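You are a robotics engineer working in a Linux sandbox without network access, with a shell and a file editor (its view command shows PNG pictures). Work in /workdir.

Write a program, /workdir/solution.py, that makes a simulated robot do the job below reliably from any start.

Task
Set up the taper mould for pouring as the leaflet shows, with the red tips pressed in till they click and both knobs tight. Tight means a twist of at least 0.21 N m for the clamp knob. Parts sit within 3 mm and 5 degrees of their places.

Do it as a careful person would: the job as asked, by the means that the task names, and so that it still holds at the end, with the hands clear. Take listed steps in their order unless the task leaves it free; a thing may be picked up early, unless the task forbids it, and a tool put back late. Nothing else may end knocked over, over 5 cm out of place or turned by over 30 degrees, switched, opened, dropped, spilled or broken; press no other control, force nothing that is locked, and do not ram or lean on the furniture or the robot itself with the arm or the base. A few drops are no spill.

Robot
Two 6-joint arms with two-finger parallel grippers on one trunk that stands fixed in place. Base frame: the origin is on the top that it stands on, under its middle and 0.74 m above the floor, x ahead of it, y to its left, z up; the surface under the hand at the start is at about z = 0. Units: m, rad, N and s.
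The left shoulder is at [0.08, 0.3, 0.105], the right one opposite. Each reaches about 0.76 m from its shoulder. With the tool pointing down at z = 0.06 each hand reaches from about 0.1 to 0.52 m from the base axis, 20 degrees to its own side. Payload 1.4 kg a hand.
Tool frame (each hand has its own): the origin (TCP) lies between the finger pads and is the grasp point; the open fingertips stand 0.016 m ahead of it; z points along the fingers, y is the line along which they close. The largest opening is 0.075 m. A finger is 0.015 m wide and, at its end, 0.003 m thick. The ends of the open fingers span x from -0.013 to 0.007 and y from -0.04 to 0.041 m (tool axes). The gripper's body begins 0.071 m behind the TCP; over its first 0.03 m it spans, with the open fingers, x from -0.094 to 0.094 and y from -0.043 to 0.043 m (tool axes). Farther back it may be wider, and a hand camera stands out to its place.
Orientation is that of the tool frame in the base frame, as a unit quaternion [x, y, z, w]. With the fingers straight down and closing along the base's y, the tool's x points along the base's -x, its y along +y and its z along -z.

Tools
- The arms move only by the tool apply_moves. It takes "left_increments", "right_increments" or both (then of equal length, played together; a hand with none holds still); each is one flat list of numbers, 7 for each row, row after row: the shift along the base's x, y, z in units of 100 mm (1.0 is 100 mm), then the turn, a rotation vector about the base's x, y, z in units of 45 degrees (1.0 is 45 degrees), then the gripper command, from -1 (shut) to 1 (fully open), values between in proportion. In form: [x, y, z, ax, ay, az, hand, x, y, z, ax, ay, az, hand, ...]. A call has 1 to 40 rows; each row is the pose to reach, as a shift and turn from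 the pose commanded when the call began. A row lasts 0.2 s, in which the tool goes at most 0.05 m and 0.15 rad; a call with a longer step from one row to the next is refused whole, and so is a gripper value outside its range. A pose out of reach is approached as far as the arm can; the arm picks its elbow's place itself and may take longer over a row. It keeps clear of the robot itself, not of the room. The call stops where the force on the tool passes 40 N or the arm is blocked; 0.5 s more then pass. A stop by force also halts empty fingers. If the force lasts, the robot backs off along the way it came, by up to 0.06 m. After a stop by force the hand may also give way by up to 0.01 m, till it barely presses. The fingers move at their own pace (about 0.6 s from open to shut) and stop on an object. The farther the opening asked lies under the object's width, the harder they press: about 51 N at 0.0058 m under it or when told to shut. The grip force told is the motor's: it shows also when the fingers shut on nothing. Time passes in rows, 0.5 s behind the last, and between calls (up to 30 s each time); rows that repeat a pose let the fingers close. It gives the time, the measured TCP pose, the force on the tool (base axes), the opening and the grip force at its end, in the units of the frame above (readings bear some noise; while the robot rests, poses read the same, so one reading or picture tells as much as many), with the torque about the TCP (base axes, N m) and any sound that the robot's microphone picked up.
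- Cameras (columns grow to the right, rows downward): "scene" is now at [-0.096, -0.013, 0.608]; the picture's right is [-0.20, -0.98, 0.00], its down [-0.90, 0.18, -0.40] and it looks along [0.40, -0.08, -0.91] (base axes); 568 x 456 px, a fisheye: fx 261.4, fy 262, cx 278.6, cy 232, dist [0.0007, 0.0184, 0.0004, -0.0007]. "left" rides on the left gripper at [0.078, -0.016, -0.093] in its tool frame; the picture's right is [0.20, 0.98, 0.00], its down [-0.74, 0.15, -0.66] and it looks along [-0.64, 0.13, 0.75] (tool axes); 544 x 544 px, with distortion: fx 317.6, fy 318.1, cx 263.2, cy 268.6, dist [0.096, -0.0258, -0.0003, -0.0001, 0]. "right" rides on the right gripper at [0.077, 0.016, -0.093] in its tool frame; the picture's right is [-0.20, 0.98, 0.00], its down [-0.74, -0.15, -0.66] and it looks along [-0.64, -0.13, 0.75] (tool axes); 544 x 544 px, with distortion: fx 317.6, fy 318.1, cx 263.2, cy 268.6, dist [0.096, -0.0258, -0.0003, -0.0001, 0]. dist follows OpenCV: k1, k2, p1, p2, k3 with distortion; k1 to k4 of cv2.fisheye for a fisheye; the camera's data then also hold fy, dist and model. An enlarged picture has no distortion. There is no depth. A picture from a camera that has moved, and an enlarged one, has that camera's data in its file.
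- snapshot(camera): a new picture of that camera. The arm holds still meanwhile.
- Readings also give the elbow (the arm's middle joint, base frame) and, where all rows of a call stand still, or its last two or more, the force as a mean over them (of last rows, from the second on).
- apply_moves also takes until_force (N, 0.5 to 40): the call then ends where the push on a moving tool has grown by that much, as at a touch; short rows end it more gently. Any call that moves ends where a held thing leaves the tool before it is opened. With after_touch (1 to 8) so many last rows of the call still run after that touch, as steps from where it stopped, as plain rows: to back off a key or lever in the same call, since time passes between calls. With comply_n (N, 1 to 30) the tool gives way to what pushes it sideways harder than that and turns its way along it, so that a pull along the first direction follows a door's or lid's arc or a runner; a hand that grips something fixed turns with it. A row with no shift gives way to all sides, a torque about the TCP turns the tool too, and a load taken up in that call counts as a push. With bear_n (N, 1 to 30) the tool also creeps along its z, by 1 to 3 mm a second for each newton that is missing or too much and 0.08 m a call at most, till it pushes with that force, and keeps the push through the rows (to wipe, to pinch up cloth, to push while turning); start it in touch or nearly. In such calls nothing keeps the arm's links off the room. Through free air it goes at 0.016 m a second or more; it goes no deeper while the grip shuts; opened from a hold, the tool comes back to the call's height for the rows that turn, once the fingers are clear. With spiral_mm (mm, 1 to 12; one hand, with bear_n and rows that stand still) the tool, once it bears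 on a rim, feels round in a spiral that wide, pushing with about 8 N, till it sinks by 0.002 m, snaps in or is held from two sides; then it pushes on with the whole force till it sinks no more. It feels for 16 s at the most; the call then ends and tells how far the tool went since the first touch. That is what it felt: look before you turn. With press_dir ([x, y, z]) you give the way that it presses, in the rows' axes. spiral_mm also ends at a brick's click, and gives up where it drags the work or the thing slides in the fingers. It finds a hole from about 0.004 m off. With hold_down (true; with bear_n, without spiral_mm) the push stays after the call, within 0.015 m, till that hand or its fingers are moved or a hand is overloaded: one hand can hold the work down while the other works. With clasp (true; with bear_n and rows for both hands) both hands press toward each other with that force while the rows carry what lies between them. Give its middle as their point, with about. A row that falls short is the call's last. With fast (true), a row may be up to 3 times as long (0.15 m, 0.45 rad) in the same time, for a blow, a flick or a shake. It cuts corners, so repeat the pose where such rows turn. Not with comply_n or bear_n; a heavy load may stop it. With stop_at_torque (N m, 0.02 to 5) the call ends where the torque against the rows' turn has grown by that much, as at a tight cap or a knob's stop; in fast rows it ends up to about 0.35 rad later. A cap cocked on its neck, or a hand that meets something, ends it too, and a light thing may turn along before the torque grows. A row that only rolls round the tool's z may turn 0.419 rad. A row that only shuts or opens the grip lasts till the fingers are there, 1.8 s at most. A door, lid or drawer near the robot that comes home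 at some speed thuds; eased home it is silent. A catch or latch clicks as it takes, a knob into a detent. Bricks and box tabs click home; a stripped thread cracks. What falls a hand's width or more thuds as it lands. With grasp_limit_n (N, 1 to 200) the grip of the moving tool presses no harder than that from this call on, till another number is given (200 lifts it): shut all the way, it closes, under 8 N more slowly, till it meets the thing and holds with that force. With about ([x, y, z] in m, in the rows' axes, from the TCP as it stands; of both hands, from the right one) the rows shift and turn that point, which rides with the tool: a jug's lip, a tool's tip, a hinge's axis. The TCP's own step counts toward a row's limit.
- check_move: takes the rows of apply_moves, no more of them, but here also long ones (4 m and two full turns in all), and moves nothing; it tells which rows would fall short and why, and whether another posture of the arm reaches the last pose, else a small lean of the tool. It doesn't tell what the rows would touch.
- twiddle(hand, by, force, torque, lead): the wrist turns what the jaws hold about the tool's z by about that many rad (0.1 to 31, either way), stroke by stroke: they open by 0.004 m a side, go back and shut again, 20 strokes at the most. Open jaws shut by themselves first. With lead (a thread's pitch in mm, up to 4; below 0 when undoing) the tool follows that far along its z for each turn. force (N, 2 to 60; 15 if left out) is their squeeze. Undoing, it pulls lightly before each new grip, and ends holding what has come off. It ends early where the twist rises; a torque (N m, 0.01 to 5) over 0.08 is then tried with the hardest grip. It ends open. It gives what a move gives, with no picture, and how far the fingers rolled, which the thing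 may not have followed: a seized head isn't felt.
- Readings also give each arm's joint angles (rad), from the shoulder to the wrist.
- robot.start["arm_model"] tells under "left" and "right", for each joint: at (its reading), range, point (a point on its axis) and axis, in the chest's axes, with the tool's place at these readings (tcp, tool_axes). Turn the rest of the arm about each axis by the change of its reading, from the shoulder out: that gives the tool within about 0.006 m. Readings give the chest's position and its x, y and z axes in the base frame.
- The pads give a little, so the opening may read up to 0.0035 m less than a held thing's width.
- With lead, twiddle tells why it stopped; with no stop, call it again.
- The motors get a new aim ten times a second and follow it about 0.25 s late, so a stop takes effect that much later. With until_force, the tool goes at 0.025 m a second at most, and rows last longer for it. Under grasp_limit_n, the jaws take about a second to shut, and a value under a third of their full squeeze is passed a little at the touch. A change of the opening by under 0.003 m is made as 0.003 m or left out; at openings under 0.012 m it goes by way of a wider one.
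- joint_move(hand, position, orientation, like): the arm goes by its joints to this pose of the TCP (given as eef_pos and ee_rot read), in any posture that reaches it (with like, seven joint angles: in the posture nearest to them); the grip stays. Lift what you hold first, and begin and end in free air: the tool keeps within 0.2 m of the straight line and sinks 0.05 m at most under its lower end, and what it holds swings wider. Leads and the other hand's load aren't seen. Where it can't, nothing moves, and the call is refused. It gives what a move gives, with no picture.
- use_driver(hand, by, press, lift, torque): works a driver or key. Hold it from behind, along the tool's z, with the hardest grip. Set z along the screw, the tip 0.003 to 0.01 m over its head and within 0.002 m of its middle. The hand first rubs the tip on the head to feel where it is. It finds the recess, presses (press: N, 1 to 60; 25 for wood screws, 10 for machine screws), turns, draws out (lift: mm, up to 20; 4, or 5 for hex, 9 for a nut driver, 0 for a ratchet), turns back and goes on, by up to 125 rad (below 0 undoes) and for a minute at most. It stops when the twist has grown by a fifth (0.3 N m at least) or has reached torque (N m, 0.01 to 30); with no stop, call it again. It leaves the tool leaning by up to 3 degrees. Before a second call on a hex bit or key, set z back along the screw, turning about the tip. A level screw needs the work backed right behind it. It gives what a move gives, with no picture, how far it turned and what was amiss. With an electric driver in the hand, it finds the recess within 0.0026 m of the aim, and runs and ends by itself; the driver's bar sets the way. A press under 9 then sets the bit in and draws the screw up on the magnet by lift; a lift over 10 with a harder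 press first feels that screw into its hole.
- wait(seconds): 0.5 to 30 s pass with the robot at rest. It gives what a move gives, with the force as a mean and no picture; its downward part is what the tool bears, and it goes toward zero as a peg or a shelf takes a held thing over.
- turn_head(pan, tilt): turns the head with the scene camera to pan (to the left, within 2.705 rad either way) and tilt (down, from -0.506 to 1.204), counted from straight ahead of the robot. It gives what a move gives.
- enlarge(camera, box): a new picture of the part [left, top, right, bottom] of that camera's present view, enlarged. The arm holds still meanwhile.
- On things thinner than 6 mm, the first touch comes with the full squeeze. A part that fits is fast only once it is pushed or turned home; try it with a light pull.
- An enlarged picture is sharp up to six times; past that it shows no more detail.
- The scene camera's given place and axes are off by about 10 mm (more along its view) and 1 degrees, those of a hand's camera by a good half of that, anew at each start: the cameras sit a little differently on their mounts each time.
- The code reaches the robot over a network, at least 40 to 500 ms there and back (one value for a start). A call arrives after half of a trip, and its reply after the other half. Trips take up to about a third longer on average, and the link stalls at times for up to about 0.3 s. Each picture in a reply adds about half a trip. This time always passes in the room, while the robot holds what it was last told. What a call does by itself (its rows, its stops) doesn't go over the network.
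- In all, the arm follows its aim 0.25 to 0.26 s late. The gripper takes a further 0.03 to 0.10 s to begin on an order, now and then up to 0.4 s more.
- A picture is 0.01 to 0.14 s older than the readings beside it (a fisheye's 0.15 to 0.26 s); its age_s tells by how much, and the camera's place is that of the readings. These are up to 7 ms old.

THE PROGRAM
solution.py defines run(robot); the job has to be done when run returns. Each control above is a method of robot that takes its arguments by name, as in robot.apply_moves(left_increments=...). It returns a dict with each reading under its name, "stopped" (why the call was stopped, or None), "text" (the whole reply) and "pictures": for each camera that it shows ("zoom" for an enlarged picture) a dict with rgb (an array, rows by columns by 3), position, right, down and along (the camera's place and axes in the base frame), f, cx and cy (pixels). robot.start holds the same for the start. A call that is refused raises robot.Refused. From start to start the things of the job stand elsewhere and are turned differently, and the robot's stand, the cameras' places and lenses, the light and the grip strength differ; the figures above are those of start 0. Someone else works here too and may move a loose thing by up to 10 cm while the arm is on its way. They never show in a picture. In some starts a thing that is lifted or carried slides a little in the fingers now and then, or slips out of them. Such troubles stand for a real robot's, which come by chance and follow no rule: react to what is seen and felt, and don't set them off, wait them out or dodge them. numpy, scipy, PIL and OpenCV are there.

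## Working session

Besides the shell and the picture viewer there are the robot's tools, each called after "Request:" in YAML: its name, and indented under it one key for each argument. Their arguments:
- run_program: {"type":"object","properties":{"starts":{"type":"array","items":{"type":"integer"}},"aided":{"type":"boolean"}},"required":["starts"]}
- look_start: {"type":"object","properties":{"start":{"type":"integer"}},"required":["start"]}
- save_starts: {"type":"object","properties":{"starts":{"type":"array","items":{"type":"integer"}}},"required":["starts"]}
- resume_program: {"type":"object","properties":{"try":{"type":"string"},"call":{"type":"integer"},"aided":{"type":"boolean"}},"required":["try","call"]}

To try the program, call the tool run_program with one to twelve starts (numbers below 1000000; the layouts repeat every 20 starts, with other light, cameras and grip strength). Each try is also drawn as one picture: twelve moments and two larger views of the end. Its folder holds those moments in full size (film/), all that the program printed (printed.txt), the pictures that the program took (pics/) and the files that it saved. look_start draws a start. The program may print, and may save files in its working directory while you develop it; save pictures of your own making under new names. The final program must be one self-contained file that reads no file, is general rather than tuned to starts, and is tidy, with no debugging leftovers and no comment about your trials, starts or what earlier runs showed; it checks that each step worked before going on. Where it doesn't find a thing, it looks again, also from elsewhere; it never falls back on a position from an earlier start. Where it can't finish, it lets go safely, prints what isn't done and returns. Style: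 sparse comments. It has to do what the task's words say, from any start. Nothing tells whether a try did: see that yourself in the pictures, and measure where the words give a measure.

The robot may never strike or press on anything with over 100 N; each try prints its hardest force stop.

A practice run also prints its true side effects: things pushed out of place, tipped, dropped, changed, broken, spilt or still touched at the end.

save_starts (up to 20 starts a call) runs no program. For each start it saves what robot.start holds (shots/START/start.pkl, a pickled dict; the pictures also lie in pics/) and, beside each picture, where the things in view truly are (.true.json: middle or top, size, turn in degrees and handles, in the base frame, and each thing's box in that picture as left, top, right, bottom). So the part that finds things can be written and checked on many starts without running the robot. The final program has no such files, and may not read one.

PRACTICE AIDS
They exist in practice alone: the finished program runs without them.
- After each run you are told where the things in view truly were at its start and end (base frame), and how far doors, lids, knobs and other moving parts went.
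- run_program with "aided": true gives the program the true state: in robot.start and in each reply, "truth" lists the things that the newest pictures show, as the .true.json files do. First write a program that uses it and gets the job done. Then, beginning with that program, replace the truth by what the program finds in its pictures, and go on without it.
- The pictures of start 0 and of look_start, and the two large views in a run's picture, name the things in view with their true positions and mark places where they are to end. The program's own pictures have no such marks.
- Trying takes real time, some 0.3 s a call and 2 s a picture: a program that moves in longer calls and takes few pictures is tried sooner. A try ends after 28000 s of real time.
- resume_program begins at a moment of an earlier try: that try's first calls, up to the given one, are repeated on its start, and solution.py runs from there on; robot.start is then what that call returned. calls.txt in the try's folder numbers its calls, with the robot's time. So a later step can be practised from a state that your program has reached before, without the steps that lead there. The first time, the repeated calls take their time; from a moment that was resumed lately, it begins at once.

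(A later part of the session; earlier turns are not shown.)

```bash
cd /workdir && sed -n 300,316p src/7_job.py; cat src/1_geo.py src/2_parts.py
```

```text
                room.barred[arm].append(arm.reach(tool))
                raise Trouble(f"the hand is stopped short of the {kind.name}")
            room.check(arm.camera, body)
            note("at grip", unstep(inv(body.world() @ G) @ arm.world())[:3] / MM)  # dev
            if apart(body.world() @ G, arm.world())[0] < 1.5 * MM:
                break

    def pick(self, arm, body, G, draw):
        kind = body.kind
        self.approach(arm, body, G)
        arm.grip(kind.squeeze)
        note("shut", arm.gap / MM, arm.reply[arm.hand + "_grip_force"])  # dev
        if not kind.width - 7 * MM < arm.gap < kind.width + 4 * MM:
            raise Trouble(f"the {kind.name} is not gripped")
        self.origin = body.parent, body.T, inv(G)
        body.attach(arm)
        arm.held = body
"""Sets up the taper mould: tips, brace, tubes, trough, knobs, bridge and pins, in the leaflet's order.

Edge models of the parts are fitted to the pictures. One Kalman filter holds the poses of the parts
together with the errors of the arms and cameras, so every look also calibrates the robot.
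"""
import itertools
import math

import cv2
import numpy as np
from scipy import linalg, ndimage
from scipy.spatial.transform import Rotation

# ---------------------------------------------------------------- geometry

MM, DEG = 0.001, math.pi / 180
UP = np.array([0.0, 0.0, 1.0])


def length(v):
    return np.linalg.norm(v, axis=-1)


def unit(v):
    return np.asarray(v, float) / np.maximum(length(v), 1e-12)[..., None]


def wrap(a, period=2 * math.pi):
    return (a + period / 2) % period - period / 2


def ramp(x, low, high):
    return np.clip((x - low) / (high - low), 0, 1)


def rot(v):
    return cv2.Rodrigues(np.asarray(v, float))[0]


def rotvec(R):
    return Rotation.from_matrix(R).as_rotvec()


def spin(axis, a):
    """Turns by the angles a about a coordinate axis."""
    R, i, j = np.zeros(np.shape(a) + (3, 3)), (axis + 1) % 3, (axis + 2) % 3
    R[..., axis, axis] = 1
    R[..., i, i] = R[..., j, j] = np.cos(a)
    R[..., j, i] = np.sin(a)
    R[..., i, j] = -R[..., j, i]
    return R


def pose(p=(0, 0, 0), R=np.eye(3)):
    T = np.zeros(np.shape(p)[:-1] + (4, 4))
    T[..., :3, :3], T[..., :3, 3], T[..., 3, 3] = R, p, 1
    return T


def flat(x, y, z=0.0, yaw=0.0):
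    return pose((x, y, z), spin(2, yaw))


def inv(T):
    return pose(-T[:3, :3].T @ T[:3, 3], T[:3, :3].T)


def at(T, p):
    return np.asarray(p, float) @ T[:3, :3].T + T[:3, 3]


def step(x):
    return pose(x[:3], rot(x[3:6]))


def unstep(T):
    return np.r_[T[:3, 3], rotvec(T[:3, :3])]


def adjoint(T):
    R = T[:3, :3]
    return np.block([[R, np.cross(T[:3, 3], R.T).T], [0 * R, R]])


def shifted(T, d):
    return pose(T[:3, 3] + d, T[:3, :3])


def turned(T, v, about):
    R = rot(v)
    return pose(about + R @ (T[:3, 3] - about), R @ T[:3, :3])


def backed(T, d):
    return shifted(T, -d * T[:3, 2])


def apart(A, B):
    """Distance and angle between two poses."""
    return length(A[:3, 3] - B[:3, 3]), length(rotvec(A[:3, :3] @ B[:3, :3].T))


def yaw_of(T):
    return math.atan2(T[1, 0], T[0, 0])


def tilt_of(T):
    return math.acos(np.clip(T[2, 2], -1, 1))


def aim(p, heading, lean):
    """Tool pose at p with level jaws; the fingers lean from straight down toward heading."""
    return pose(p, spin(2, heading) @ spin(1, math.pi - lean))


# ---------------------------------------------------------------- kinematics

SIDE = {"left": -1.0, "right": 1.0}
UPPER, FORE, CRANK, WRIST = 0.264, 0.25225, 0.2402, 0.074
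TOOL = np.array([0.044, 0.0, 0.1663])
LOW = np.array([-2.583, -1.535, 0.035, -1.535, 0.035, -2.059])
HIGH = np.array([3.019, 2.059, 3.054, 1.535, 3.106, 2.059])
PARK = np.array([0.0, -0.7, 1.6, 0.3, 1.57, 0.0])
WIDEST = 0.075
PAD = np.array([-1, 0, 6]) * MM


def hand_balls():
    """Balls that fill the hand: x, y, z, radius, margin wanted (mm), and the side of a finger's ball."""
    balls = [(x, y, -70, 24, 5, 0) for x in (-78, -44, -12) for y in (-22, 22)]
    balls += [(-44, 0, z, 32, 6, 0) for z in (-110, -145, -175)] + [(x, 0, -109, 9, 5, 0) for x in (5, 30, 55)]
    for z in (14.5, 10, 4, -3, -11, -20, -30, -42, -58):
        r = np.interp(z, (-58, -40, -20, 0, 16), (11, 12.5, 9, 4, 1.5))
        back, front = np.interp(z, (-46, -32, -17, 0, 14), (-88, -60, -33, -20, -8)), 8 - 0.08 * z
        balls += [(x, side * r, z, r, 0.5 + 0.06 * (16 - z), side)
                  for x in np.linspace(back + r, front - r, 3 if z > -25 else 4) for side in (-1, 1)]
    return np.array(balls) * [MM, MM, MM, MM, MM, 1]


HAND = hand_balls()
# Balls that fill the links: the link, how far along it and across it (mm), and the radius.
LINKS = np.array([(1, 40, 0, 44), (1, 90, 0, 34), (1, 135, 0, 32), (1, 180, 0, 33), (1, 225, 0, 40), (2, 0, 0, 50),
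                  (2, 20, 35, 50), (2, 65, 45, 50), (2, 115, 34, 36), (2, 160, 22, 33), (2, 205, 11, 35),
                  (3, 0, 0, 44), (3, 40, 0, 40)])
RADII = np.r_[HAND[:, 3], 19 * MM, 36 * MM, LINKS[:, 3] * MM]
FINGERS = np.flatnonzero(HAND[:, 5])
MARGINS = np.r_[HAND[:, 4], 5 * MM, 6 * MM, np.full(len(LINKS), 10 * MM)]


class Linkage:
    """The geometry of an arm. Most methods take one posture or many."""

    def __init__(self, hand):
        self.side, self.upper, self.low, self.high = SIDE[hand], UPPER, LOW, HIGH
        self.mount = pose((0.06, -0.3 * self.side, 0.105))

    def chain(self, q):
        """The tool's pose, a point on each joint's axis, and that axis."""
        s, q = self.side, np.moveaxis(q, -1, 0)
        swing, pitch = self.mount[:3, :3] @ spin(2, s * q[0]), q[1] + q[2] + q[3]
        out, across, up = swing[..., 0], swing[..., 1], swing[..., 2]
        points = [self.mount[:3, 3] + d * out for d in (0, 0.02)]
        for link, a in ((self.upper, q[1]), (FORE, q[1] + q[2] - CRANK), (WRIST, pitch)):
            points.append(points[-1] + link * (np.sin(a)[..., None] * out + np.cos(a)[..., None] * up))
        wrist = swing @ spin(1, pitch)
        R = wrist @ spin(0, s * (q[4] - math.pi / 2)) @ spin(2, s * q[5])
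        axes = [s * up, across, across, across, s * wrist[..., 0], s * R[..., 2]]
        return pose(points[4] + R @ TOOL, R), np.stack(points + points[-1:], -2), np.stack(axes, -2)

    def fk(self, q):
        return self.chain(q)[0]

    def ik(self, T, margin=0.0):
        """The posture for a tool pose, or None where it is out of reach."""
        s, back = self.side, self.mount[:3, :3].T
        w = back @ (T[:3, 3] - T[:3, :3] @ TOOL - self.mount[:3, 3])
        swing = math.atan2(w[1], w[0])
        M = spin(2, -swing) @ back @ T[:3, :3]
        pitch = math.atan2(M[0, 2], M[2, 2]) % (2 * math.pi)
        u = math.hypot(w[0], w[1]) - 0.02 - WRIST * math.sin(pitch)
        v = w[2] - WRIST * math.cos(pitch)
        c = (u * u + v * v - self.upper ** 2 - FORE ** 2) / (2 * self.upper * FORE)
        if abs(c) > 1 or abs(M[1, 2]) > 1:
            return None
        bend = math.acos(c)
        rise = math.atan2(u, v) - math.atan2(FORE * math.sin(bend), self.upper + FORE * c)
        q = np.array([s * swing, rise, bend + CRANK, wrap(pitch - rise - bend - CRANK),
                      math.pi / 2 - s * math.asin(M[1, 2]), s * math.atan2(M[1, 0], M[1, 1])])
        return q if (q > self.low + margin).all() and (q < self.high - margin).all() and bend > 5 * margin else None

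    def raised(self, q, height):
        """The posture with the tool that much higher, leaning outward as far as its reach demands."""
        T, _, axes = self.chain(q)
        T = shifted(T, height * UP)
        higher = (self.ik(turned(T, -lean * axes[1], T[:3, 3]), 0.04) for lean in np.arange(0, 1.5, 0.05))
        return next((posture for posture in higher if posture is not None), q)

    def leverage(self, q, point=PAD):
        """The joint torques from a newton that pushes up on a point of the tool."""
        T, points, axes = self.chain(q)
        return np.cross(axes, (T @ np.r_[point, 1])[..., None, :3] - points)[..., 2]

    def own_weight(self, q):
        T, points, axes = self.chain(q)
        centres = np.array([points[1:3].mean(0), points[2:4].mean(0), points[4], at(T, (-0.04, 0, -0.09))])
        borne = np.array([[14, 10, 8, 7]] * 2 + [[0, 10, 8, 7], [0, 0, 8, 7]] + [[0, 0, 0, 7]] * 2)
        return -(np.cross(axes[:, None], centres - points[:, None])[..., 2] * borne).sum(1)

    def balls(self, q, gap):
        """Centres of the balls of hand, camera, wrist motor and links."""
        T, points, axes = self.chain(q)
        local = np.vstack([HAND[:, :3] + HAND[:, 5:] * [0, gap / 2, 0], (0.085, 0.016 * self.side, -0.103)])
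        motor = points[..., 4:5, :] - 0.05 * self.side * axes[..., 4:5, :]
        along = unit(np.diff(points, axis=-2))[..., LINKS[:, 0], :]
        across = np.cross(along, axes[..., 1:2, :])
        links = points[..., LINKS[:, 0], :] + MM * (LINKS[:, 1:2] * along + LINKS[:, 2:3] * across)
        return np.concatenate([local @ np.swapaxes(T[..., :3, :3], -1, -2) + T[..., None, :3, 3], motor, links], -2)


# ---------------------------------------------------------------- the parts

# What marks the inner side of an edge, as weights on the relative change of red, green and blue.
CUES = np.array([(0, 0, 0), (0.58, 0.58, 0.58), (-0.58, -0.58, -0.58), (1, -0.8, -0.2), (-1, 0.2, 0.8),
                 (0.4, 0.6, -1)], np.float32)
ANY, LIGHT, DARK, RED, BLUE, GOLD = range(6)
FAR, NEAR = 1, -1
EDGE = np.dtype([("point", float, 3), ("along", float, 3), ("inward", float, 3), ("cue", int), ("weight", float),
                 ("side", int)])


def edge_points(points, along, inward, cue, weight, side=0):
    edges = np.zeros(len(points), EDGE)
    for name, value in zip(EDGE.names, (points * MM, along, inward, cue, weight, side)):
        edges[name] = value
    return edges


class Shape:
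    """Edges and solids in a part's own frame, given in millimetres; z is up from its foot."""

    def __init__(self):
        self.edges, self.rods, self.solids = np.zeros(0, EDGE), [], []

    def add(self, *columns):
        self.edges = np.concatenate([self.edges, edge_points(*columns)])
        return self

    def line(self, a, b, inward, cue, weight=1.0, side=0):
        a, b = np.array(a, float), np.array(b, float)
        n = round(1.8 * math.sqrt(length(b - a)))
        return self.add(a + (b - a) * ((np.arange(n) + 0.5) / n)[:, None], unit(b - a), inward, cue, weight, side)

    def frame(self, x, y, z, cue, weight=1.0, side=0):
        for s in (-1, 1):
            self.line((-x, s * y, z), (x, s * y, z), (0, -s, 0), cue, weight, side)
            self.line((s * x, -y, z), (s * x, y, z), (-s, 0, 0), cue, weight, side)
        return self

    def ring(self, x, z, r, cue, weight=1.0, side=0, lobes=0.0):
        n = 56 if lobes else 8 + round(1.6 * r)
        a = (np.arange(n) + 0.5) * 2 * math.pi / n
        out = np.stack([np.cos(a), np.sin(a), 0 * a], 1)
        P = (r + lobes * np.cos(8 * a))[:, None] * out + [x, 0, z]
        return self.add(P, unit(np.roll(P, -1, 0) - np.roll(P, 1, 0)), -out, cue, weight, side)

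    def rod(self, x, z0, z1, r, cue, weight=1.0):
        """The two sides of an upright cylinder."""
        self.rods.append((x, np.linspace(z0, z1, 4 + round((z1 - z0) / 6))[1:-1], r, cue, weight))
        return self

    def box(self, x0, x1, y0, y1, z0, z1):
        low, high = np.array([x0, y0, z0]) * MM, np.array([x1, y1, z1]) * MM
        self.solids.append(((low + high) / 2, (high - low) / 2, False))
        return self

    def drum(self, x, z0, z1, r, y=0.0):
        self.solids.append((np.array([x, y, (z0 + z1) / 2]) * MM, np.array([r, r, (z1 - z0) / 2]) * MM, True))
        return self

    def outline(self, eye):
        """The edges that face the eye."""
        facing = ((eye - self.edges["point"]) * self.edges["inward"]).sum(1)
        found = [self.edges[self.edges["side"] * facing >= 0]]
        for (x, zs, r, cue, weight), s in itertools.product(self.rods, (-1, 1)):
            d = eye[:2] / MM - [x, 0]
            a = math.atan2(d[1], d[0]) + s * math.acos(r / max(length(d), r))
            out = np.array([math.cos(a), math.sin(a), 0])
            found.append(edge_points(r * out + [x, 0, 0] + zs[:, None] * UP, UP, -out, cue, weight))
        return np.concatenate(found)

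    def hides(self, P, eye, grow):
        """Which points have a solid, grown by that much, between them and the eye."""
        D = np.where(np.abs(eye - P) < 1e-9, 1e-9, eye - P)
        hidden = np.zeros(len(P), bool)
        for centre, half, drum in self.solids:
            a, b = (centre - half - grow - P) / D, (centre + half + grow - P) / D
            enter, leave = np.maximum(np.minimum(a, b).max(1), 0), np.minimum(np.maximum(a, b).min(1), 1)
            if drum:
                o, d = (P - centre)[:, :2], D[:, :2]
                nearest = np.clip(-(o * d).sum(1) / (d * d).sum(1), enter, leave)
                leave = np.where(length(o + nearest[:, None] * d) < half[0] + grow, leave, -1)
            hidden |= enter < leave
        return hidden

    def distance(self, P):
        nearest = np.ones(len(P))
        for centre, half, drum in self.solids:
            d = np.abs(P - centre) - half
            if drum:
                d = np.stack([length((P - centre)[:, :2]) - half[0], d[:, 2]], 1)
            nearest = np.minimum(nearest, length(np.maximum(d, 0)) + np.minimum(d.max(1), 0))
        return nearest

    def bounds(self):
        return (np.min([centre - half for centre, half, _ in self.solids], 0),
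                np.max([centre + half for centre, half, _ in self.solids], 0))

    def skin(self):
        """A few points on the solids' surfaces."""
        points = []
        for centre, half, drum in self.solids:
            steps = [np.linspace(-h, h, 2 + int(h / 0.012)) * (0.8 if drum and k < 2 else 1) for k, h in enumerate(half)]
            points += [centre + p for p in itertools.product(*steps)]
        return np.array(points)


ROW, POSTS = (-80, -40, 0, 40, 80), (-148, 148)


def base_shape():
    s = Shape().box(-170, 170, -40, 40, 0, 12).frame(170, 40, 11.6, BLUE, 1, FAR).frame(170, 40, 0.4, BLUE, 0.6, NEAR)
    for x in POSTS:
        s.drum(x, 12, 66, 7).drum(x, 66, 132.5, 4).ring(x, 66, 7, LIGHT).rod(x, 14, 66, 7, ANY, 0.3)
        s.rod(x, 70, 122, 4, ANY, 0.3).rod(x, 123, 132, 4, LIGHT).ring(x, 132.5, 3, LIGHT, 1, FAR)
    for x in ROW:
        s.ring(x, 12, 16, DARK)
    return s


def tip_shape():
    s = Shape().drum(0, 0, 24, 15.1).rod(0, 1, 23, 15.1, RED).ring(0, 24, 13.1, ANY, 0.7, NEAR)
    return s.ring(0, 23.4, 15.1, RED, 1, FAR).ring(0, 0.4, 15, RED, 0.7, NEAR)


def brace_shape():
    s = Shape().box(-165, 165, -21.7, 21.7, 0, 9).frame(165, 21.7, 8.8, ANY, 1, FAR)
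    s.frame(165, 21.7, 8.8, LIGHT, 0.4, NEAR).frame(165, 21.7, 0.2, ANY, 0.4, NEAR)
    for x in POSTS:
        s.ring(x, 9, 4.6, DARK)
    for x in ROW:
        s.ring(x, 9, 12.5, DARK, 0.7)
    return s


def tube_shape():
    s = Shape().drum(0, 0, 99.2, 12).ring(0, 99.15, 12, LIGHT, 1, FAR).ring(0, 100, 9.55, DARK)
    return s.rod(0, 2, 96, 12, ANY, 0.3).ring(0, 0.8, 11.9, ANY, 0.3, NEAR)


def trough_shape():
    s = Shape().box(-165, 165, -26, 26, 6, 10).box(-96, 96, -16, 16, 0, 6)
    for k in (-1, 1):
        s.box(-108, 108, k * 24.5 - 1.5, k * 24.5 + 1.5, 10, 28).box(k * 106.5 - 1.5, k * 106.5 + 1.5, -26, 26, 10, 27)
        s.line((k * 165, -26, 10), (k * 165, 26, 10), (-k, 0, 0), LIGHT).ring(k * 148, 10, 4.3, DARK)
        s.line((-108, k * 26, 27.8), (108, k * 26, 27.8), (0, -k, 0), LIGHT)
        s.line((-105, k * 23, 28), (105, k * 23, 28), (0, k, 0), LIGHT, 0.3)
        for y in (-26, 26):
            s.line((k * 110, y, 9.8), (k * 165, y, 9.8), (0, -y / 26, 0), LIGHT)
            s.line((k * 108, y, 11), (k * 108, y, 27), (-k, 0, 0), ANY, 0.4)
    for x in ROW:
        s.ring(x, 10, 9, DARK)
    return s


def knob_shape():
    s = Shape().drum(0, 12, 23, 15.3).drum(0, 23, 24.5, 13.5).drum(0, 0, 12, 9.9)
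    s.rod(0, 12, 23, 16.06, DARK, 0.4).rod(0, 0, 12, 9.94, DARK).ring(0, 0, 9.94, DARK, 0.7, NEAR)
    s.ring(0, 25, 14.3, DARK, 1, FAR, 0.69).ring(0, 25, 14.3, ANY, 0.5, NEAR, 0.69)
    return s.ring(0, 12, 15.8, DARK, 0.6, NEAR, 0.61)


def bridge_shape():
    s = Shape().box(-114, 114, -8, 8, 0, 12).frame(114, 8, 12, GOLD, 1, FAR).frame(114, 8, 12, LIGHT, 1, NEAR)
    for x in ROW:
        s.ring(x, 12, 4.05, ANY, 0.7)
    return s


def pin_shape():
    s = Shape().drum(0, 134.6, 154, 7).drum(0, 0, 134.6, 1.4).rod(0, 135, 153, 7, LIGHT).rod(0, 0, 130, 1.4, ANY, 0.3)
    return s.ring(0, 153.7, 6.8, LIGHT, 1, FAR).ring(0, 134.8, 6.9, LIGHT, 1, NEAR)


def robot_shape():
    s = Shape().drum(0, 0, 90, 55).drum(-15, 90, 330, 42).drum(-60, 330, 700, 75)
    for y in (-300, 300):
        s.box(22, 98, y - 102, y + 102, 0, 6).drum(60, 0, 140, 46, y)
    return s


class Kind:
    """A sort of part. Lengths come in mm.

    period: the turn after which it looks the same; stand: the height of its foot where it waits;
    holds: (x, z) of the places to grip it; draw: the lift that frees it; seats: (x, z) of its foot on its
    guide; ledge: the height over its seat at which it enters; play: how far it can shift there;
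    squeeze and press: the grip and the push that it takes (N).
    """

    def __init__(self, name, shape, count=1, period=math.pi, stand=0, width=0, weight=0.0, holds=(), draw=12,
                 guide=None, seats=(), ledge=0, play=0.3, squeeze=45, press=12):
        self.name, self.shape, self.count, self.period, self.weight = name, shape, count, period, weight
        self.stand, self.width, self.draw, self.ledge = stand * MM, width * MM, draw * MM, ledge * MM
        self.holds, self.seats = ([np.array([x, 0, z]) * MM for x, z in pairs] for pairs in (holds, seats))
        self.guide, self.long, self.play, self.squeeze, self.press = guide, period == math.pi, play, squeeze, press
        self.low, self.high = shape.bounds()
        self.skin = shape.skin()


BASE = Kind("base", base_shape(), stand=2.8)
RACK = Kind("tube rack", Shape().box(-122, 122, -24, 24, 0, 10))
BLOCK = Kind("pin block", Shape().box(-116, 116, -26, 26, 0, 52))
SHADOW = Kind("finished mould", Shape().box(-165, 165, -26, 26, 0, 120))
REST = Kind("brace rest", Shape().box(-121, -109, -32, 32, 0, 12).box(109, 121, -32, 32, 0, 12).box(-109, 109, -6, 6, 0, 4))
TIP = Kind("tip", tip_shape(), 5, 0, width=31, weight=0.15, holds=[(0, 23.5)],
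           guide=BASE, seats=[(x, 5.2) for x in ROW], ledge=6.8, play=0.1, squeeze=14, press=30)
BRACE = Kind("brace", brace_shape(), stand=12, width=44, weight=0.7, holds=[(x, z) for z in (8, 14) for x in range(-90, 91, 30)],
             guide=BASE, seats=[(0, 67)], ledge=66)
TUBE = Kind("tube", tube_shape(), 5, 0, stand=10, width=24, weight=0.5, holds=[(0, 86), (0, 76)], draw=45,
            guide=BRACE, seats=[(x, -47.8) for x in ROW], ledge=56.8, squeeze=60, press=22)
TROUGH = Kind("trough", trough_shape(), width=52, weight=2.5, holds=[(x, 23) for x in range(-60, 61, 20)],
              guide=BASE, seats=[(0, 113.2)], ledge=13.3)
KNOB = Kind("knob", knob_shape(), 2, math.pi / 4, width=31, weight=0.2, holds=[(0, 19)],
            guide=BASE, seats=[(x, 130.6) for x in POSTS], ledge=1.9, squeeze=30, press=5)
BRIDGE = Kind("bridge", bridge_shape(), width=16, weight=0.4, holds=[(x, 14.5) for x in range(-90, 91, 30)],
              guide=TROUGH, seats=[(0, 22)], ledge=6, play=0.6, press=8)
PIN = Kind("pin", pin_shape(), 5, 0, stand=8, width=14, weight=0.1, holds=[(0, 147)], draw=52,
           guide=BRIDGE, seats=[(x, -122.6) for x in ROW], ledge=134.6, press=6)
ORDER = (TIP, BRACE, TUBE, TROUGH, KNOB, BRIDGE, PIN)
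KINDS = (BASE, RACK, BLOCK, REST, SHADOW) + ORDER
# What waits in a holder, at what pitch, and how far it may lean there (degrees).
HOLDERS = {RACK: (TUBE, 0.048, 0.5), BLOCK: (PIN, 0.045, 1.5)}
```

```bash
cd /workdir && cat src/3_vision.py src/4_arm.py
```

```text
# ---------------------------------------------------------------- fitting edge models to pictures

class View:
    """An enlarged picture and the camera that took it."""

    def __init__(self, picture, camera):
        self.rgb, self.camera = np.asarray(picture["rgb"]), camera
        self.nominal, self.c = picture["f"], np.array([picture["cx"], picture["cy"]])
        self.size = np.array(self.rgb.shape[1::-1])
        self.soft = cv2.GaussianBlur(self.rgb.astype(np.float32), (0, 0), 0.8)
        small = cv2.pyrDown(self.soft)
        level = cv2.GaussianBlur(small, (0, 0), 2) + 14
        self.slopes = [cv2.Sobel(small, -1, 1 - k, k) / 4 / level for k in (0, 1)]

    @property
    def f(self):
        return self.nominal * (1 + self.camera.lens)

    def pixel(self, P):
        return self.c + self.f * P[..., :2] / np.maximum(P[..., 2:], 0.005)

    def inside(self, uv, border=3):
        return ((uv > border) & (uv < self.size - 1 - border)).all(-1)

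    def sample(self, uv, image=None):
        uv = uv.astype(np.float32)
        return cv2.remap(self.soft if image is None else image, uv[..., 0], uv[..., 1], cv2.INTER_LINEAR,
                         borderMode=cv2.BORDER_REPLICATE)

    def project(self, M, x, edges):
        """Pixels and inward normals of edges, how they shift with x (pose and lens), and pixels per metre."""
        M = M @ step(x)
        P = at(M, edges["point"])
        depth = np.maximum(P[:, 2:], 0.005)
        p, scale = P[:, :2] / depth, self.f * (1 + x[6]) / depth
        along, inward = ((d[:, :2] - p * d[:, 2:]) for d in (edges[k] @ M[:3, :3].T for k in ("along", "inward")))
        normal = unit(along[:, ::-1] * [1, -1])
        normal *= np.where((normal * inward).sum(1) < 0, -1, 1)[:, None]
        g = (np.c_[normal, -(normal * p).sum(1)] * scale) @ M[:3, :3]
        J = np.c_[g, np.cross(edges["point"], g), self.f * (normal * p).sum(1)]
        return self.c + scale * depth * p, normal, J, scale[:, 0]

    def nearest_edges(self, uv, normal, cue, reach):
        """Offset to the likeliest edge along each normal, and its strength."""
        s = np.arange(-2 * reach - 4, 2 * reach + 5) / 2
        line, side = uv[:, None] + s[None, :, None] * normal[:, None], normal[:, None, ::-1] * [1.2, -1.2]
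        colour = (self.sample(line) + self.sample(line + side) + self.sample(line - side)) / 3
        level = ndimage.uniform_filter1d(colour, 21, axis=1, mode="nearest")[:, 4:-4] + 14
        slope, s = (colour[:, 6:-2] - colour[:, 2:-6]) / level, s[5:-5]
        e = np.where(cue[:, None] == ANY, length(slope), np.einsum("nsk,nk->ns", slope, CUES[cue]))
        mid = e[:, 1:-1]
        peak = (mid >= e[:, :-2]) & (mid > e[:, 2:]) & (mid > 0.03)
        n, k = np.arange(len(uv)), (peak * np.minimum(mid, 0.5) * np.exp(-(s / reach) ** 2)).argmax(1)
        a, b, c = e[n, k], e[n, k + 1], e[n, k + 2]
        return s[k] + 0.25 * np.clip((c - a) / np.maximum(2 * b - a - c, 1e-9), -1, 1), b * peak[n, k]

    def responses(self, keys, blur):
        """For each cue and direction, the strongest such edge near each pixel of the halved picture."""
        maps, size = [], 2 * round(blur / 2) + 1
        for cue, k in zip(*np.divmod(keys, 12)):
            slope = self.slopes[0] * math.cos(k * math.pi / 6) + self.slopes[1] * math.sin(k * math.pi / 6)
            e = np.clip(length(slope) * 0.7 if cue == ANY else slope @ CUES[cue], 0.04, 0.3) - 0.04
            maps.append(np.pad(cv2.blur(cv2.dilate(e, np.ones((size, size))), (size, size)), 1))
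        return np.array(maps) / 0.26

    def guesses(self, M, C, edges, rng):
        """A few likely values of x, from a cloud of tries that narrows round by round."""
        edges = edges[rng.permutation(len(edges))[:110]]
        _, normal, J, _ = self.project(M, np.zeros(7), edges)
        L = np.linalg.cholesky(C)
        spread = np.percentile(length(J @ L), 80)
        if spread < 2:
            return [np.zeros(7)]
        turn = np.rint(np.arctan2(normal[:, 1], normal[:, 0]) * 6 / math.pi).astype(int) % 12
        keys, which = np.unique(edges["cue"] * 12 + turn, return_inverse=True)
        Z, blur = 1.3 * rng.normal(size=(2000, 7)), spread / 2
        shape = np.linalg.inv(np.linalg.cholesky((J @ L).T @ (J @ L) / len(J) + blur ** 2 * np.eye(7)))
        while True:
            X = Z @ L.T
            R = M[:3, :3] @ Rotation.from_rotvec(X[:, 3:6]).as_matrix()
            uv = self.pixel(edges["point"] @ R.transpose(0, 2, 1) + at(M, X[:, :3])[:, None])
            maps = self.responses(keys, max(blur, 2))
            u, v = (np.clip(uv[..., k] / 2 + 1.5, 0, maps.shape[2 - k] - 1).astype(int) for k in (0, 1))
            score = maps[which, v, u] @ edges["weight"] / edges["weight"].sum() - 0.003 * (Z * Z).sum(1)
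            Z = Z[np.argsort(-score)[:80]]
            if blur < 2.5:
                break
            Z = np.vstack([Z, np.repeat(Z, 12, 0) + 0.7 * blur * rng.normal(size=(960, 7)) @ shape])
            blur /= 2
        found = [np.zeros(7)]
        for x in Z @ L.T:
            if len(found) < 4 and all(np.abs(J @ (x - other)).max() > 4 for other in found):
                found.append(x)
        return found

    def track(self, M, x, C, edges, reaches):
        """Refines x. Also gives the share of the edges found, and the fit as rows A with A x = z."""
        prior = linalg.block_diag(np.linalg.inv(C), 1.0)
        for reach in reaches:
            uv, normal, J, scale = self.project(M, x, edges)
            blur = np.hypot(0.45, 0.13 * MM * scale)
            reach = round(reach * max(1, np.median(blur)))
            d, strength = self.nearest_edges(uv, normal, edges["cue"], reach)
            trust = edges["weight"] * np.minimum(strength / 0.2, 1) * self.inside(uv)
            J = np.c_[J, 0.7 * blur]
            d, y = d + J[:, :7] @ x, np.r_[x, 0]
            for _ in range(3):
                w = trust / (1 + ((d - J @ y) / (0.4 * reach)) ** 2) ** 2
                w = w / blur ** 2 / (1 + w.sum() / 40)
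                y = np.linalg.solve(prior + J.T @ (J * w[:, None]), J.T @ (w * d))
            x = y[:7]
        hits = (np.abs(d - J @ y) < np.hypot(0.8, 0.4 * MM * scale)) & (strength > 0.06) & self.inside(uv)
        info, pull = J.T @ (J * w[:, None]), J.T @ (w * d)
        share = info[:7, 7] / (info[7, 7] + 1)
        values, vectors = np.linalg.eigh(info[:7, :7] - np.outer(share, info[7, :7]))
        roots = np.sqrt(np.maximum(values, 1e-6))
        return (x, np.average(hits, weights=edges["weight"]), roots[:, None] * vectors.T,
                vectors.T @ (pull[:7] - share * pull[7]) / roots)


# ---------------------------------------------------------------- what is known, and how well

def doubt(*sd):
    """Doubt about a pose, as the root of its covariance, from three shifts (mm) and three turns (degrees)."""
    return np.diag(np.multiply(sd, np.repeat([MM, DEG], 3)))


def spread(shift, turn, lift=None, tilt=None):
    """The same for a thing that stands; lift and tilt default to shift and turn."""
    lift, tilt = shift if lift is None else lift, turn if tilt is None else tilt
    return doubt(shift, shift, lift, tilt, tilt, turn)


class Belief:
    """One Gaussian over the errors of all arms, cameras and parts."""

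    def __init__(self):
        self.P, self.owners = np.zeros((0, 0)), []

    def add(self, owner, sd):
        n = len(self.P)
        self.P = linalg.block_diag(self.P, np.diag(np.square(sd)))
        self.owners.append(owner)
        return np.arange(n, len(self.P))

    def fade(self, slots, keep, C):
        self.P[slots] *= keep
        self.P[:, slots] *= keep
        self.P[np.ix_(slots, slots)] += C

    def surprise(self, H, miss, R):
        return miss @ np.linalg.solve(H @ self.P @ H.T + R, miss)

    def update(self, measure, R):
        """Iterated Kalman step; measure() gives the Jacobian and the miss for the present state."""
        total = np.zeros(len(self.P))
        for _ in range(3):
            H, miss = measure()
            gain = np.linalg.solve(H @ self.P @ H.T + R, H @ self.P).T
            dx = gain @ (miss + H @ total) - total
            total += dx
            for owner in self.owners:
                owner.nudge(dx[owner.slots])
        P = self.P - gain @ (H @ self.P)
        self.P = (P + P.T) / 2


class Frame:
    """Something rigid whose pose T in its parent's frame is uncertain."""

    def __init__(self, belief, T, sd, parent=None):
        self.belief, self.T, self.parent = belief, T, parent
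        self.slots = belief.add(self, sd)

    def world(self):
        return self.parent.world() @ self.T if self.parent else self.T

    def motion(self):
        """How the errors move it, as a twist in the base frame."""
        J = self.parent.motion() if self.parent else np.zeros((6, len(self.belief.P)))
        J[:, self.slots[:6]] += adjoint(self.world())
        return J

    def against(self, other):
        """How the errors move it against another frame, in its own axes."""
        return adjoint(inv(self.world())) @ (self.motion() - (other.motion() if other else 0))

    def nudge(self, dx):
        self.T = self.T @ step(dx)

    def loosen(self, A):
        self.belief.fade(self.slots[:6], 1, A @ A.T)

    def attach(self, parent):
        T, F = self.world(), np.eye(len(self.belief.P))
        F[self.slots] = self.against(parent)
        self.belief.P = F @ self.belief.P @ F.T
        self.parent, self.T = parent, inv(parent.world()) @ T if parent else T

    def constrain(self, residual, sd):
        """Takes in that residual(T) is about zero."""
        def measure():
            H, miss = np.zeros((len(sd), len(self.belief.P))), -residual(self.T)
            H[:, self.slots] = np.transpose([residual(self.T @ step(1e-6 * e)) + miss for e in np.eye(6)]) / 1e-6
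            return H, miss

        self.belief.update(measure, np.diag(np.square(sd)))


class Body(Frame):
    def __init__(self, belief, kind):
        super().__init__(belief, pose(), np.zeros(6))
        self.kind, self.known, self.seated, self.sure, self.failures = kind, False, False, False, 0

    def put(self, T, A, parent=None):
        self.T, self.parent, self.known = T, parent, True
        self.belief.fade(self.slots, 0, A @ A.T)

    def found(self):
        return self.known and (not isinstance(self.parent, Body) or self.parent.found())

    def middle(self):
        return at(self.world(), (self.kind.low + self.kind.high) / 2)

    def corners(self):
        return at(self.world(), list(itertools.product(*zip(self.kind.low, self.kind.high))))


def camera_pose(picture):
    u, _, vt = np.linalg.svd(np.array([picture[k] for k in ("right", "down", "along")], float).T)
    return pose(picture["position"], u @ vt)


class Camera(Frame):
    def __init__(self, belief, name, picture, arm=None):
        T = inv(arm.sent) @ camera_pose(picture) if arm else camera_pose(picture)
        super().__init__(belief, T, np.r_[np.diag(spread(5, 0.6, 9) if arm else spread(9, 1, 15)), 0.004], arm)
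        self.name, self.lens, self.size = name, 0.0, np.array(np.shape(picture["rgb"])[1::-1])
        self.f, self.c, self.k = picture["f"], np.array([picture["cx"], picture["cy"]]), picture["dist"][:2]
        self.fisheye = picture.get("model") == "fisheye"

    def nudge(self, dx):
        super().nudge(dx)
        self.lens += dx[6]

    def pixel(self, points, T=None):
        """Where points lie in the plain, distorted picture."""
        P = at(inv(self.world() if T is None else T), points)
        a = np.minimum(np.arctan2(length(P[..., :2]), P[..., 2]), 1.3 if self.fisheye else 0.95)
        r = a if self.fisheye else np.tan(a)
        return self.c + self.f * unit(P[..., :2]) * (r * (1 + self.k[0] * r ** 2 + self.k[1] * r ** 4))[..., None]

    def box(self, points, border):
        """The square of the plain picture that takes in the points."""
        uv = np.clip(self.pixel(points), 0, self.size)
        side = np.clip(np.ptp(uv, axis=0).max() + 2 * border, self.size[0] / (6 if self.fisheye else 3), self.size.min())
        corner = np.clip((uv.min(0) + uv.max(0) - side) / 2, 0, self.size - side)
        return [int(v) for v in (*corner, *(corner + side))]


# ---------------------------------------------------------------- the arms

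STIFFNESS = np.array([80, 80, 80, 10, 10, 10.0])
FRICTION = np.array([0.3, 0.45, 0.5, 0.33, 0.42, 0.4]) * DEG
PLAY = np.array([0.14, 0.02, 0.01, 0.03, 0.055, 0.06]) * DEG
# How a joint's true angle differs from its reading: always, by torque, by angle, and from place to place.
ERRORS = np.array([[0] * 6, [0, 0.02, 0, 0.45, 0.3, 0], [0] * 6, [0] * 6]) * DEG
ERROR_SIZES = np.array([[1.4, 1.1, 1.1, 2.2, 1.7, 1.8], [0, 0.03, 0.04, 0.45, 0.5, 0.1],
                        [0.1, 0.1, 0.1, 0.4, 0.2, 0.1], [0.07, 0.07, 0.07, 0.12, 0.14, 0.1]]) * DEG
USUAL = np.array([0, 0, 1.8, 1, 1.57, 0])


class Trouble(Exception):
    """A step that did not work."""


def between(A, B, shift, turn=0.1):
    """Evenly spaced poses after A, up to B."""
    d, w = B[:3, 3] - A[:3, 3], rotvec(B[:3, :3] @ A[:3, :3].T)
    n = int(max(length(d) / shift, length(w) / turn)) + 1
    return [pose(A[:3, 3] + d * k / n, rot(w * k / n) @ A[:3, :3]) for k in range(1, n + 1)]


class Arm(Linkage):
    """One arm as it truly is. Postures are true joint angles; its orders allow for errors, friction and load."""

    def __init__(self, robot, belief, hand):
        super().__init__(hand)
        self.robot, self.belief, self.hand, self.ideal, self.errors = robot, belief, hand, Linkage(hand), ERRORS.copy()
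        self.slots = belief.add(self, np.r_[ERROR_SIZES.ravel(), 0.35 * DEG, 0.6 * DEG, 1.3 * MM])
        self.nudge(np.r_[np.zeros(25), -0.6 * DEG, -1.4 * MM])
        self.lag = np.stack([np.zeros(6), FRICTION], 1)
        self.lag_doubt = np.tile(np.diag([0.2 * DEG, 0.12 * DEG]) ** 2, (6, 1, 1))
        self.way, self.q, self.opening, self.told = np.zeros(6), None, WIDEST, WIDEST
        self.held, self.thrust, self.calibrated = None, 0.0, False
        self.read(robot.start)
        self.sent = self.tcp
        self.camera = Camera(belief, hand, robot.start["pictures"][hand], self)

    def read(self, reply):
        self.reply, self.gap = reply, reply[self.hand + "_finger_gap"]
        self.tcp = pose(reply[self.hand + "_eef_pos"], Rotation.from_quat(reply[self.hand + "_ee_rot"]).as_matrix())
        q = np.array(reply[self.hand + "_joint angles"])[[0, 1, 3, 4, 5, 6]]
        finer = self.ideal.ik(self.tcp)
        if finer is not None and np.abs(finer - q).max() < DEG:
            q = (q + 2 * finer) / 3
        keep = 1.0 if self.q is None else math.exp(-np.abs(q - self.q).max() / 0.6)
        self.errors[3] *= keep
        self.belief.fade(self.slots[18:24], keep, np.diag((1 - keep ** 2) * ERROR_SIZES[3] ** 2 + (0.03 * DEG) ** 2))
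        self.q, self.causes = q, self.causes_at(q)

    def nudge(self, dx):
        """The joints' errors, then the tilt of the mount and the length of the upper arm."""
        self.errors += dx[:24].reshape(4, 6)
        self.mount[:3, :3] = rot(np.r_[dx[24:26], 0]) @ self.mount[:3, :3]
        self.upper += dx[26]
        self.low, self.high = LOW + self.errors[0] + 0.01, HIGH + self.errors[0] - 0.01

    def burden(self, q, thrust=0.0):
        """Joint torques from the held part's weight and from what it is pressed on."""
        weight, point = (self.held.kind.weight, self.held.T[:3, 3]) if self.held else (0, PAD)
        return self.leverage(q, point) * (thrust - weight)

    def causes_at(self, q):
        return np.array([np.ones(6), self.own_weight(q) + self.burden(q), q - USUAL, np.ones(6)])

    def error(self, causes):
        return (self.errors * causes).sum(0) - PLAY * self.way

    def posture(self):
        return self.q + self.error(self.causes)

    def world(self):
        return self.fk(self.posture())

    def motion(self):
        _, points, axes = self.chain(self.posture())
        joints, tilts = np.c_[np.cross(points, axes), axes].T, adjoint(pose(points[0]))[:, 3:5]
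        J = np.zeros((6, len(self.belief.P)))
        J[:, self.slots] = np.c_[np.tile(joints, 4) * self.causes.ravel(), tilts, np.r_[unit(points[2] - points[1]), 0, 0, 0]]
        return J

    def hull(self):
        return self.balls(self.posture(), self.gap)

    def holds(self):
        return self.held is not None and self.gap > self.held.kind.width - 8 * MM

    def play(self, A):
        """Doubt about the held part, given in the tool's axes at the pads."""
        return adjoint(inv(self.held.T) @ pose(PAD)) @ A

    def slips(self):
        """How the held part may have slid: most likely straight down, else in any way between the pads."""
        sag = doubt(1.2, 1.2, 7, 1, 1 + 3 * self.held.kind.long, 1)
        return adjoint(pose(at(inv(self.held.T), PAD))) @ sag, self.play(doubt(5, 1, 5, 1, 6, 1))

    def twist(self):
        return self.reply[self.hand + "_moment"][2]

    def rows(self, poses, opening):
        rows = [np.r_[10 * (T[:3, 3] - self.sent[:3, 3]), rotvec(T[:3, :3] @ self.sent[:3, :3].T) * 4 / math.pi,
                      2 * opening / WIDEST - 1] for T in poses]
        return {self.hand + "_increments": np.ravel(rows).tolist()}

    def send(self, poses, **options):
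        """Plays the poses as rows, once the fingers have their new opening; tells whether they all ran."""
        poses, self.told = [self.sent] * (self.opening != self.told) + poses, self.opening
        poses = [T for A, B in zip([self.sent] + poses, poses) for T in between(A, B, 0.049, 0.147)]
        while poses:
            batch = list(itertools.takewhile(lambda T: apart(T, self.sent)[1] < 2.9, poses[:40]))
            self.read(self.robot.apply_moves(**self.rows(batch, self.opening), **options))
            self.sent, poses = batch[-1], poses[len(batch):]
            if self.reply["stopped"] or "out of reach" in self.reply["text"]:
                note("STOPPED", self.hand, sounds(self.reply))  # dev
                self.settle()
                return False
        return True

    def settle(self):
        """Makes the pose that the arm has reached its commanded one."""
        self.sent, self.way, self.thrust = self.tcp, np.zeros(6), 0.0
        if not self.reply["stopped"]:
            place = [self.reply[self.hand + name] for name in ("_eef_pos", "_ee_rot")]
            self.read(self.robot.joint_move(hand=self.hand, position=list(place[0]), orientation=list(place[1])))

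    def follow(self, postures, thrust=None, **options):
        """Goes through the postures, a row for each. In contact it presses down with thrust; else it learns its lag."""
        orders, before, last = [], self.q, self.posture()
        for q in postures:
            self.thrust += np.clip((thrust or 0) - self.thrust, -8, 8)
            self.way, sag = np.clip(self.way + (q - last) / (0.12 * DEG), -1, 1), self.burden(q, self.thrust) / STIFFNESS
            order = q - self.error(self.causes_at(q - self.errors[0])) - sag + self.lag[:, 0] + self.way * self.lag[:, 1]
            orders.append(np.clip(order, LOW + 0.002, HIGH - 0.002))
            last = q
        if not self.send(list(self.ideal.fk(np.array(orders))), **options):
            return False
        if thrust is None:
            self.learn_lag(orders[-1] - self.q + sag, np.abs(self.q - before))
        return True

    def learn_lag(self, lag, moved):
        far = min(moved.max() / 0.5, 1)
        self.lag[:, 0] *= 1 - 0.4 * far
        self.lag_doubt += np.diag([(0.03 + 0.12 * far) * DEG, 0.01 * DEG]) ** 2
        for j in np.flatnonzero((moved > 0.2 * DEG) & (np.abs(self.way) > 0.9)):
            h, P = np.array([1, self.way[j]]), self.lag_doubt[j]
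            gain = P @ h / (h @ P @ h + (0.15 * DEG) ** 2)
            self.lag[j] += gain * np.clip(lag[j] - h @ self.lag[j], -DEG, DEG)
            self.lag_doubt[j] -= np.outer(gain, h @ P)

    def reach(self, T):
        q = self.ik(T)
        if q is None:
            raise Trouble("a pose is out of reach")
        return q

    def line(self, *goals, pace=0.012, thrust=None):
        """Straight moves of the tool through the poses."""
        poses = [T for A, B in zip((self.world(),) + goals, goals) for T in between(A, B, pace)]
        return self.follow([self.reach(T) for T in poses + poses[-1:] * (2 if thrust else 0)], thrust)

    def let_go(self, opening, distance):
        """Opens the hand and draws it straight back, as far as the arm can."""
        postures = (self.ik(T, 0.01) for T in between(self.world(), backed(self.world(), distance), 0.006))
        self.opening = min(opening, WIDEST)
        self.follow([self.posture(), *itertools.takewhile(lambda q: q is not None, postures)])

    def grip(self, force):
        self.opening = self.told = 0.0
        return self.send([self.sent] * 2, grasp_limit_n=force)

    def relax(self):
        self.way = np.zeros(6)
        return self.follow([self.posture()] * (1 + int(self.thrust / 8)), 0)

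    def heard(self, *sounds):
        return any(sound in line for line in self.reply["text"].splitlines() if "heard" in line for sound in sounds)
```

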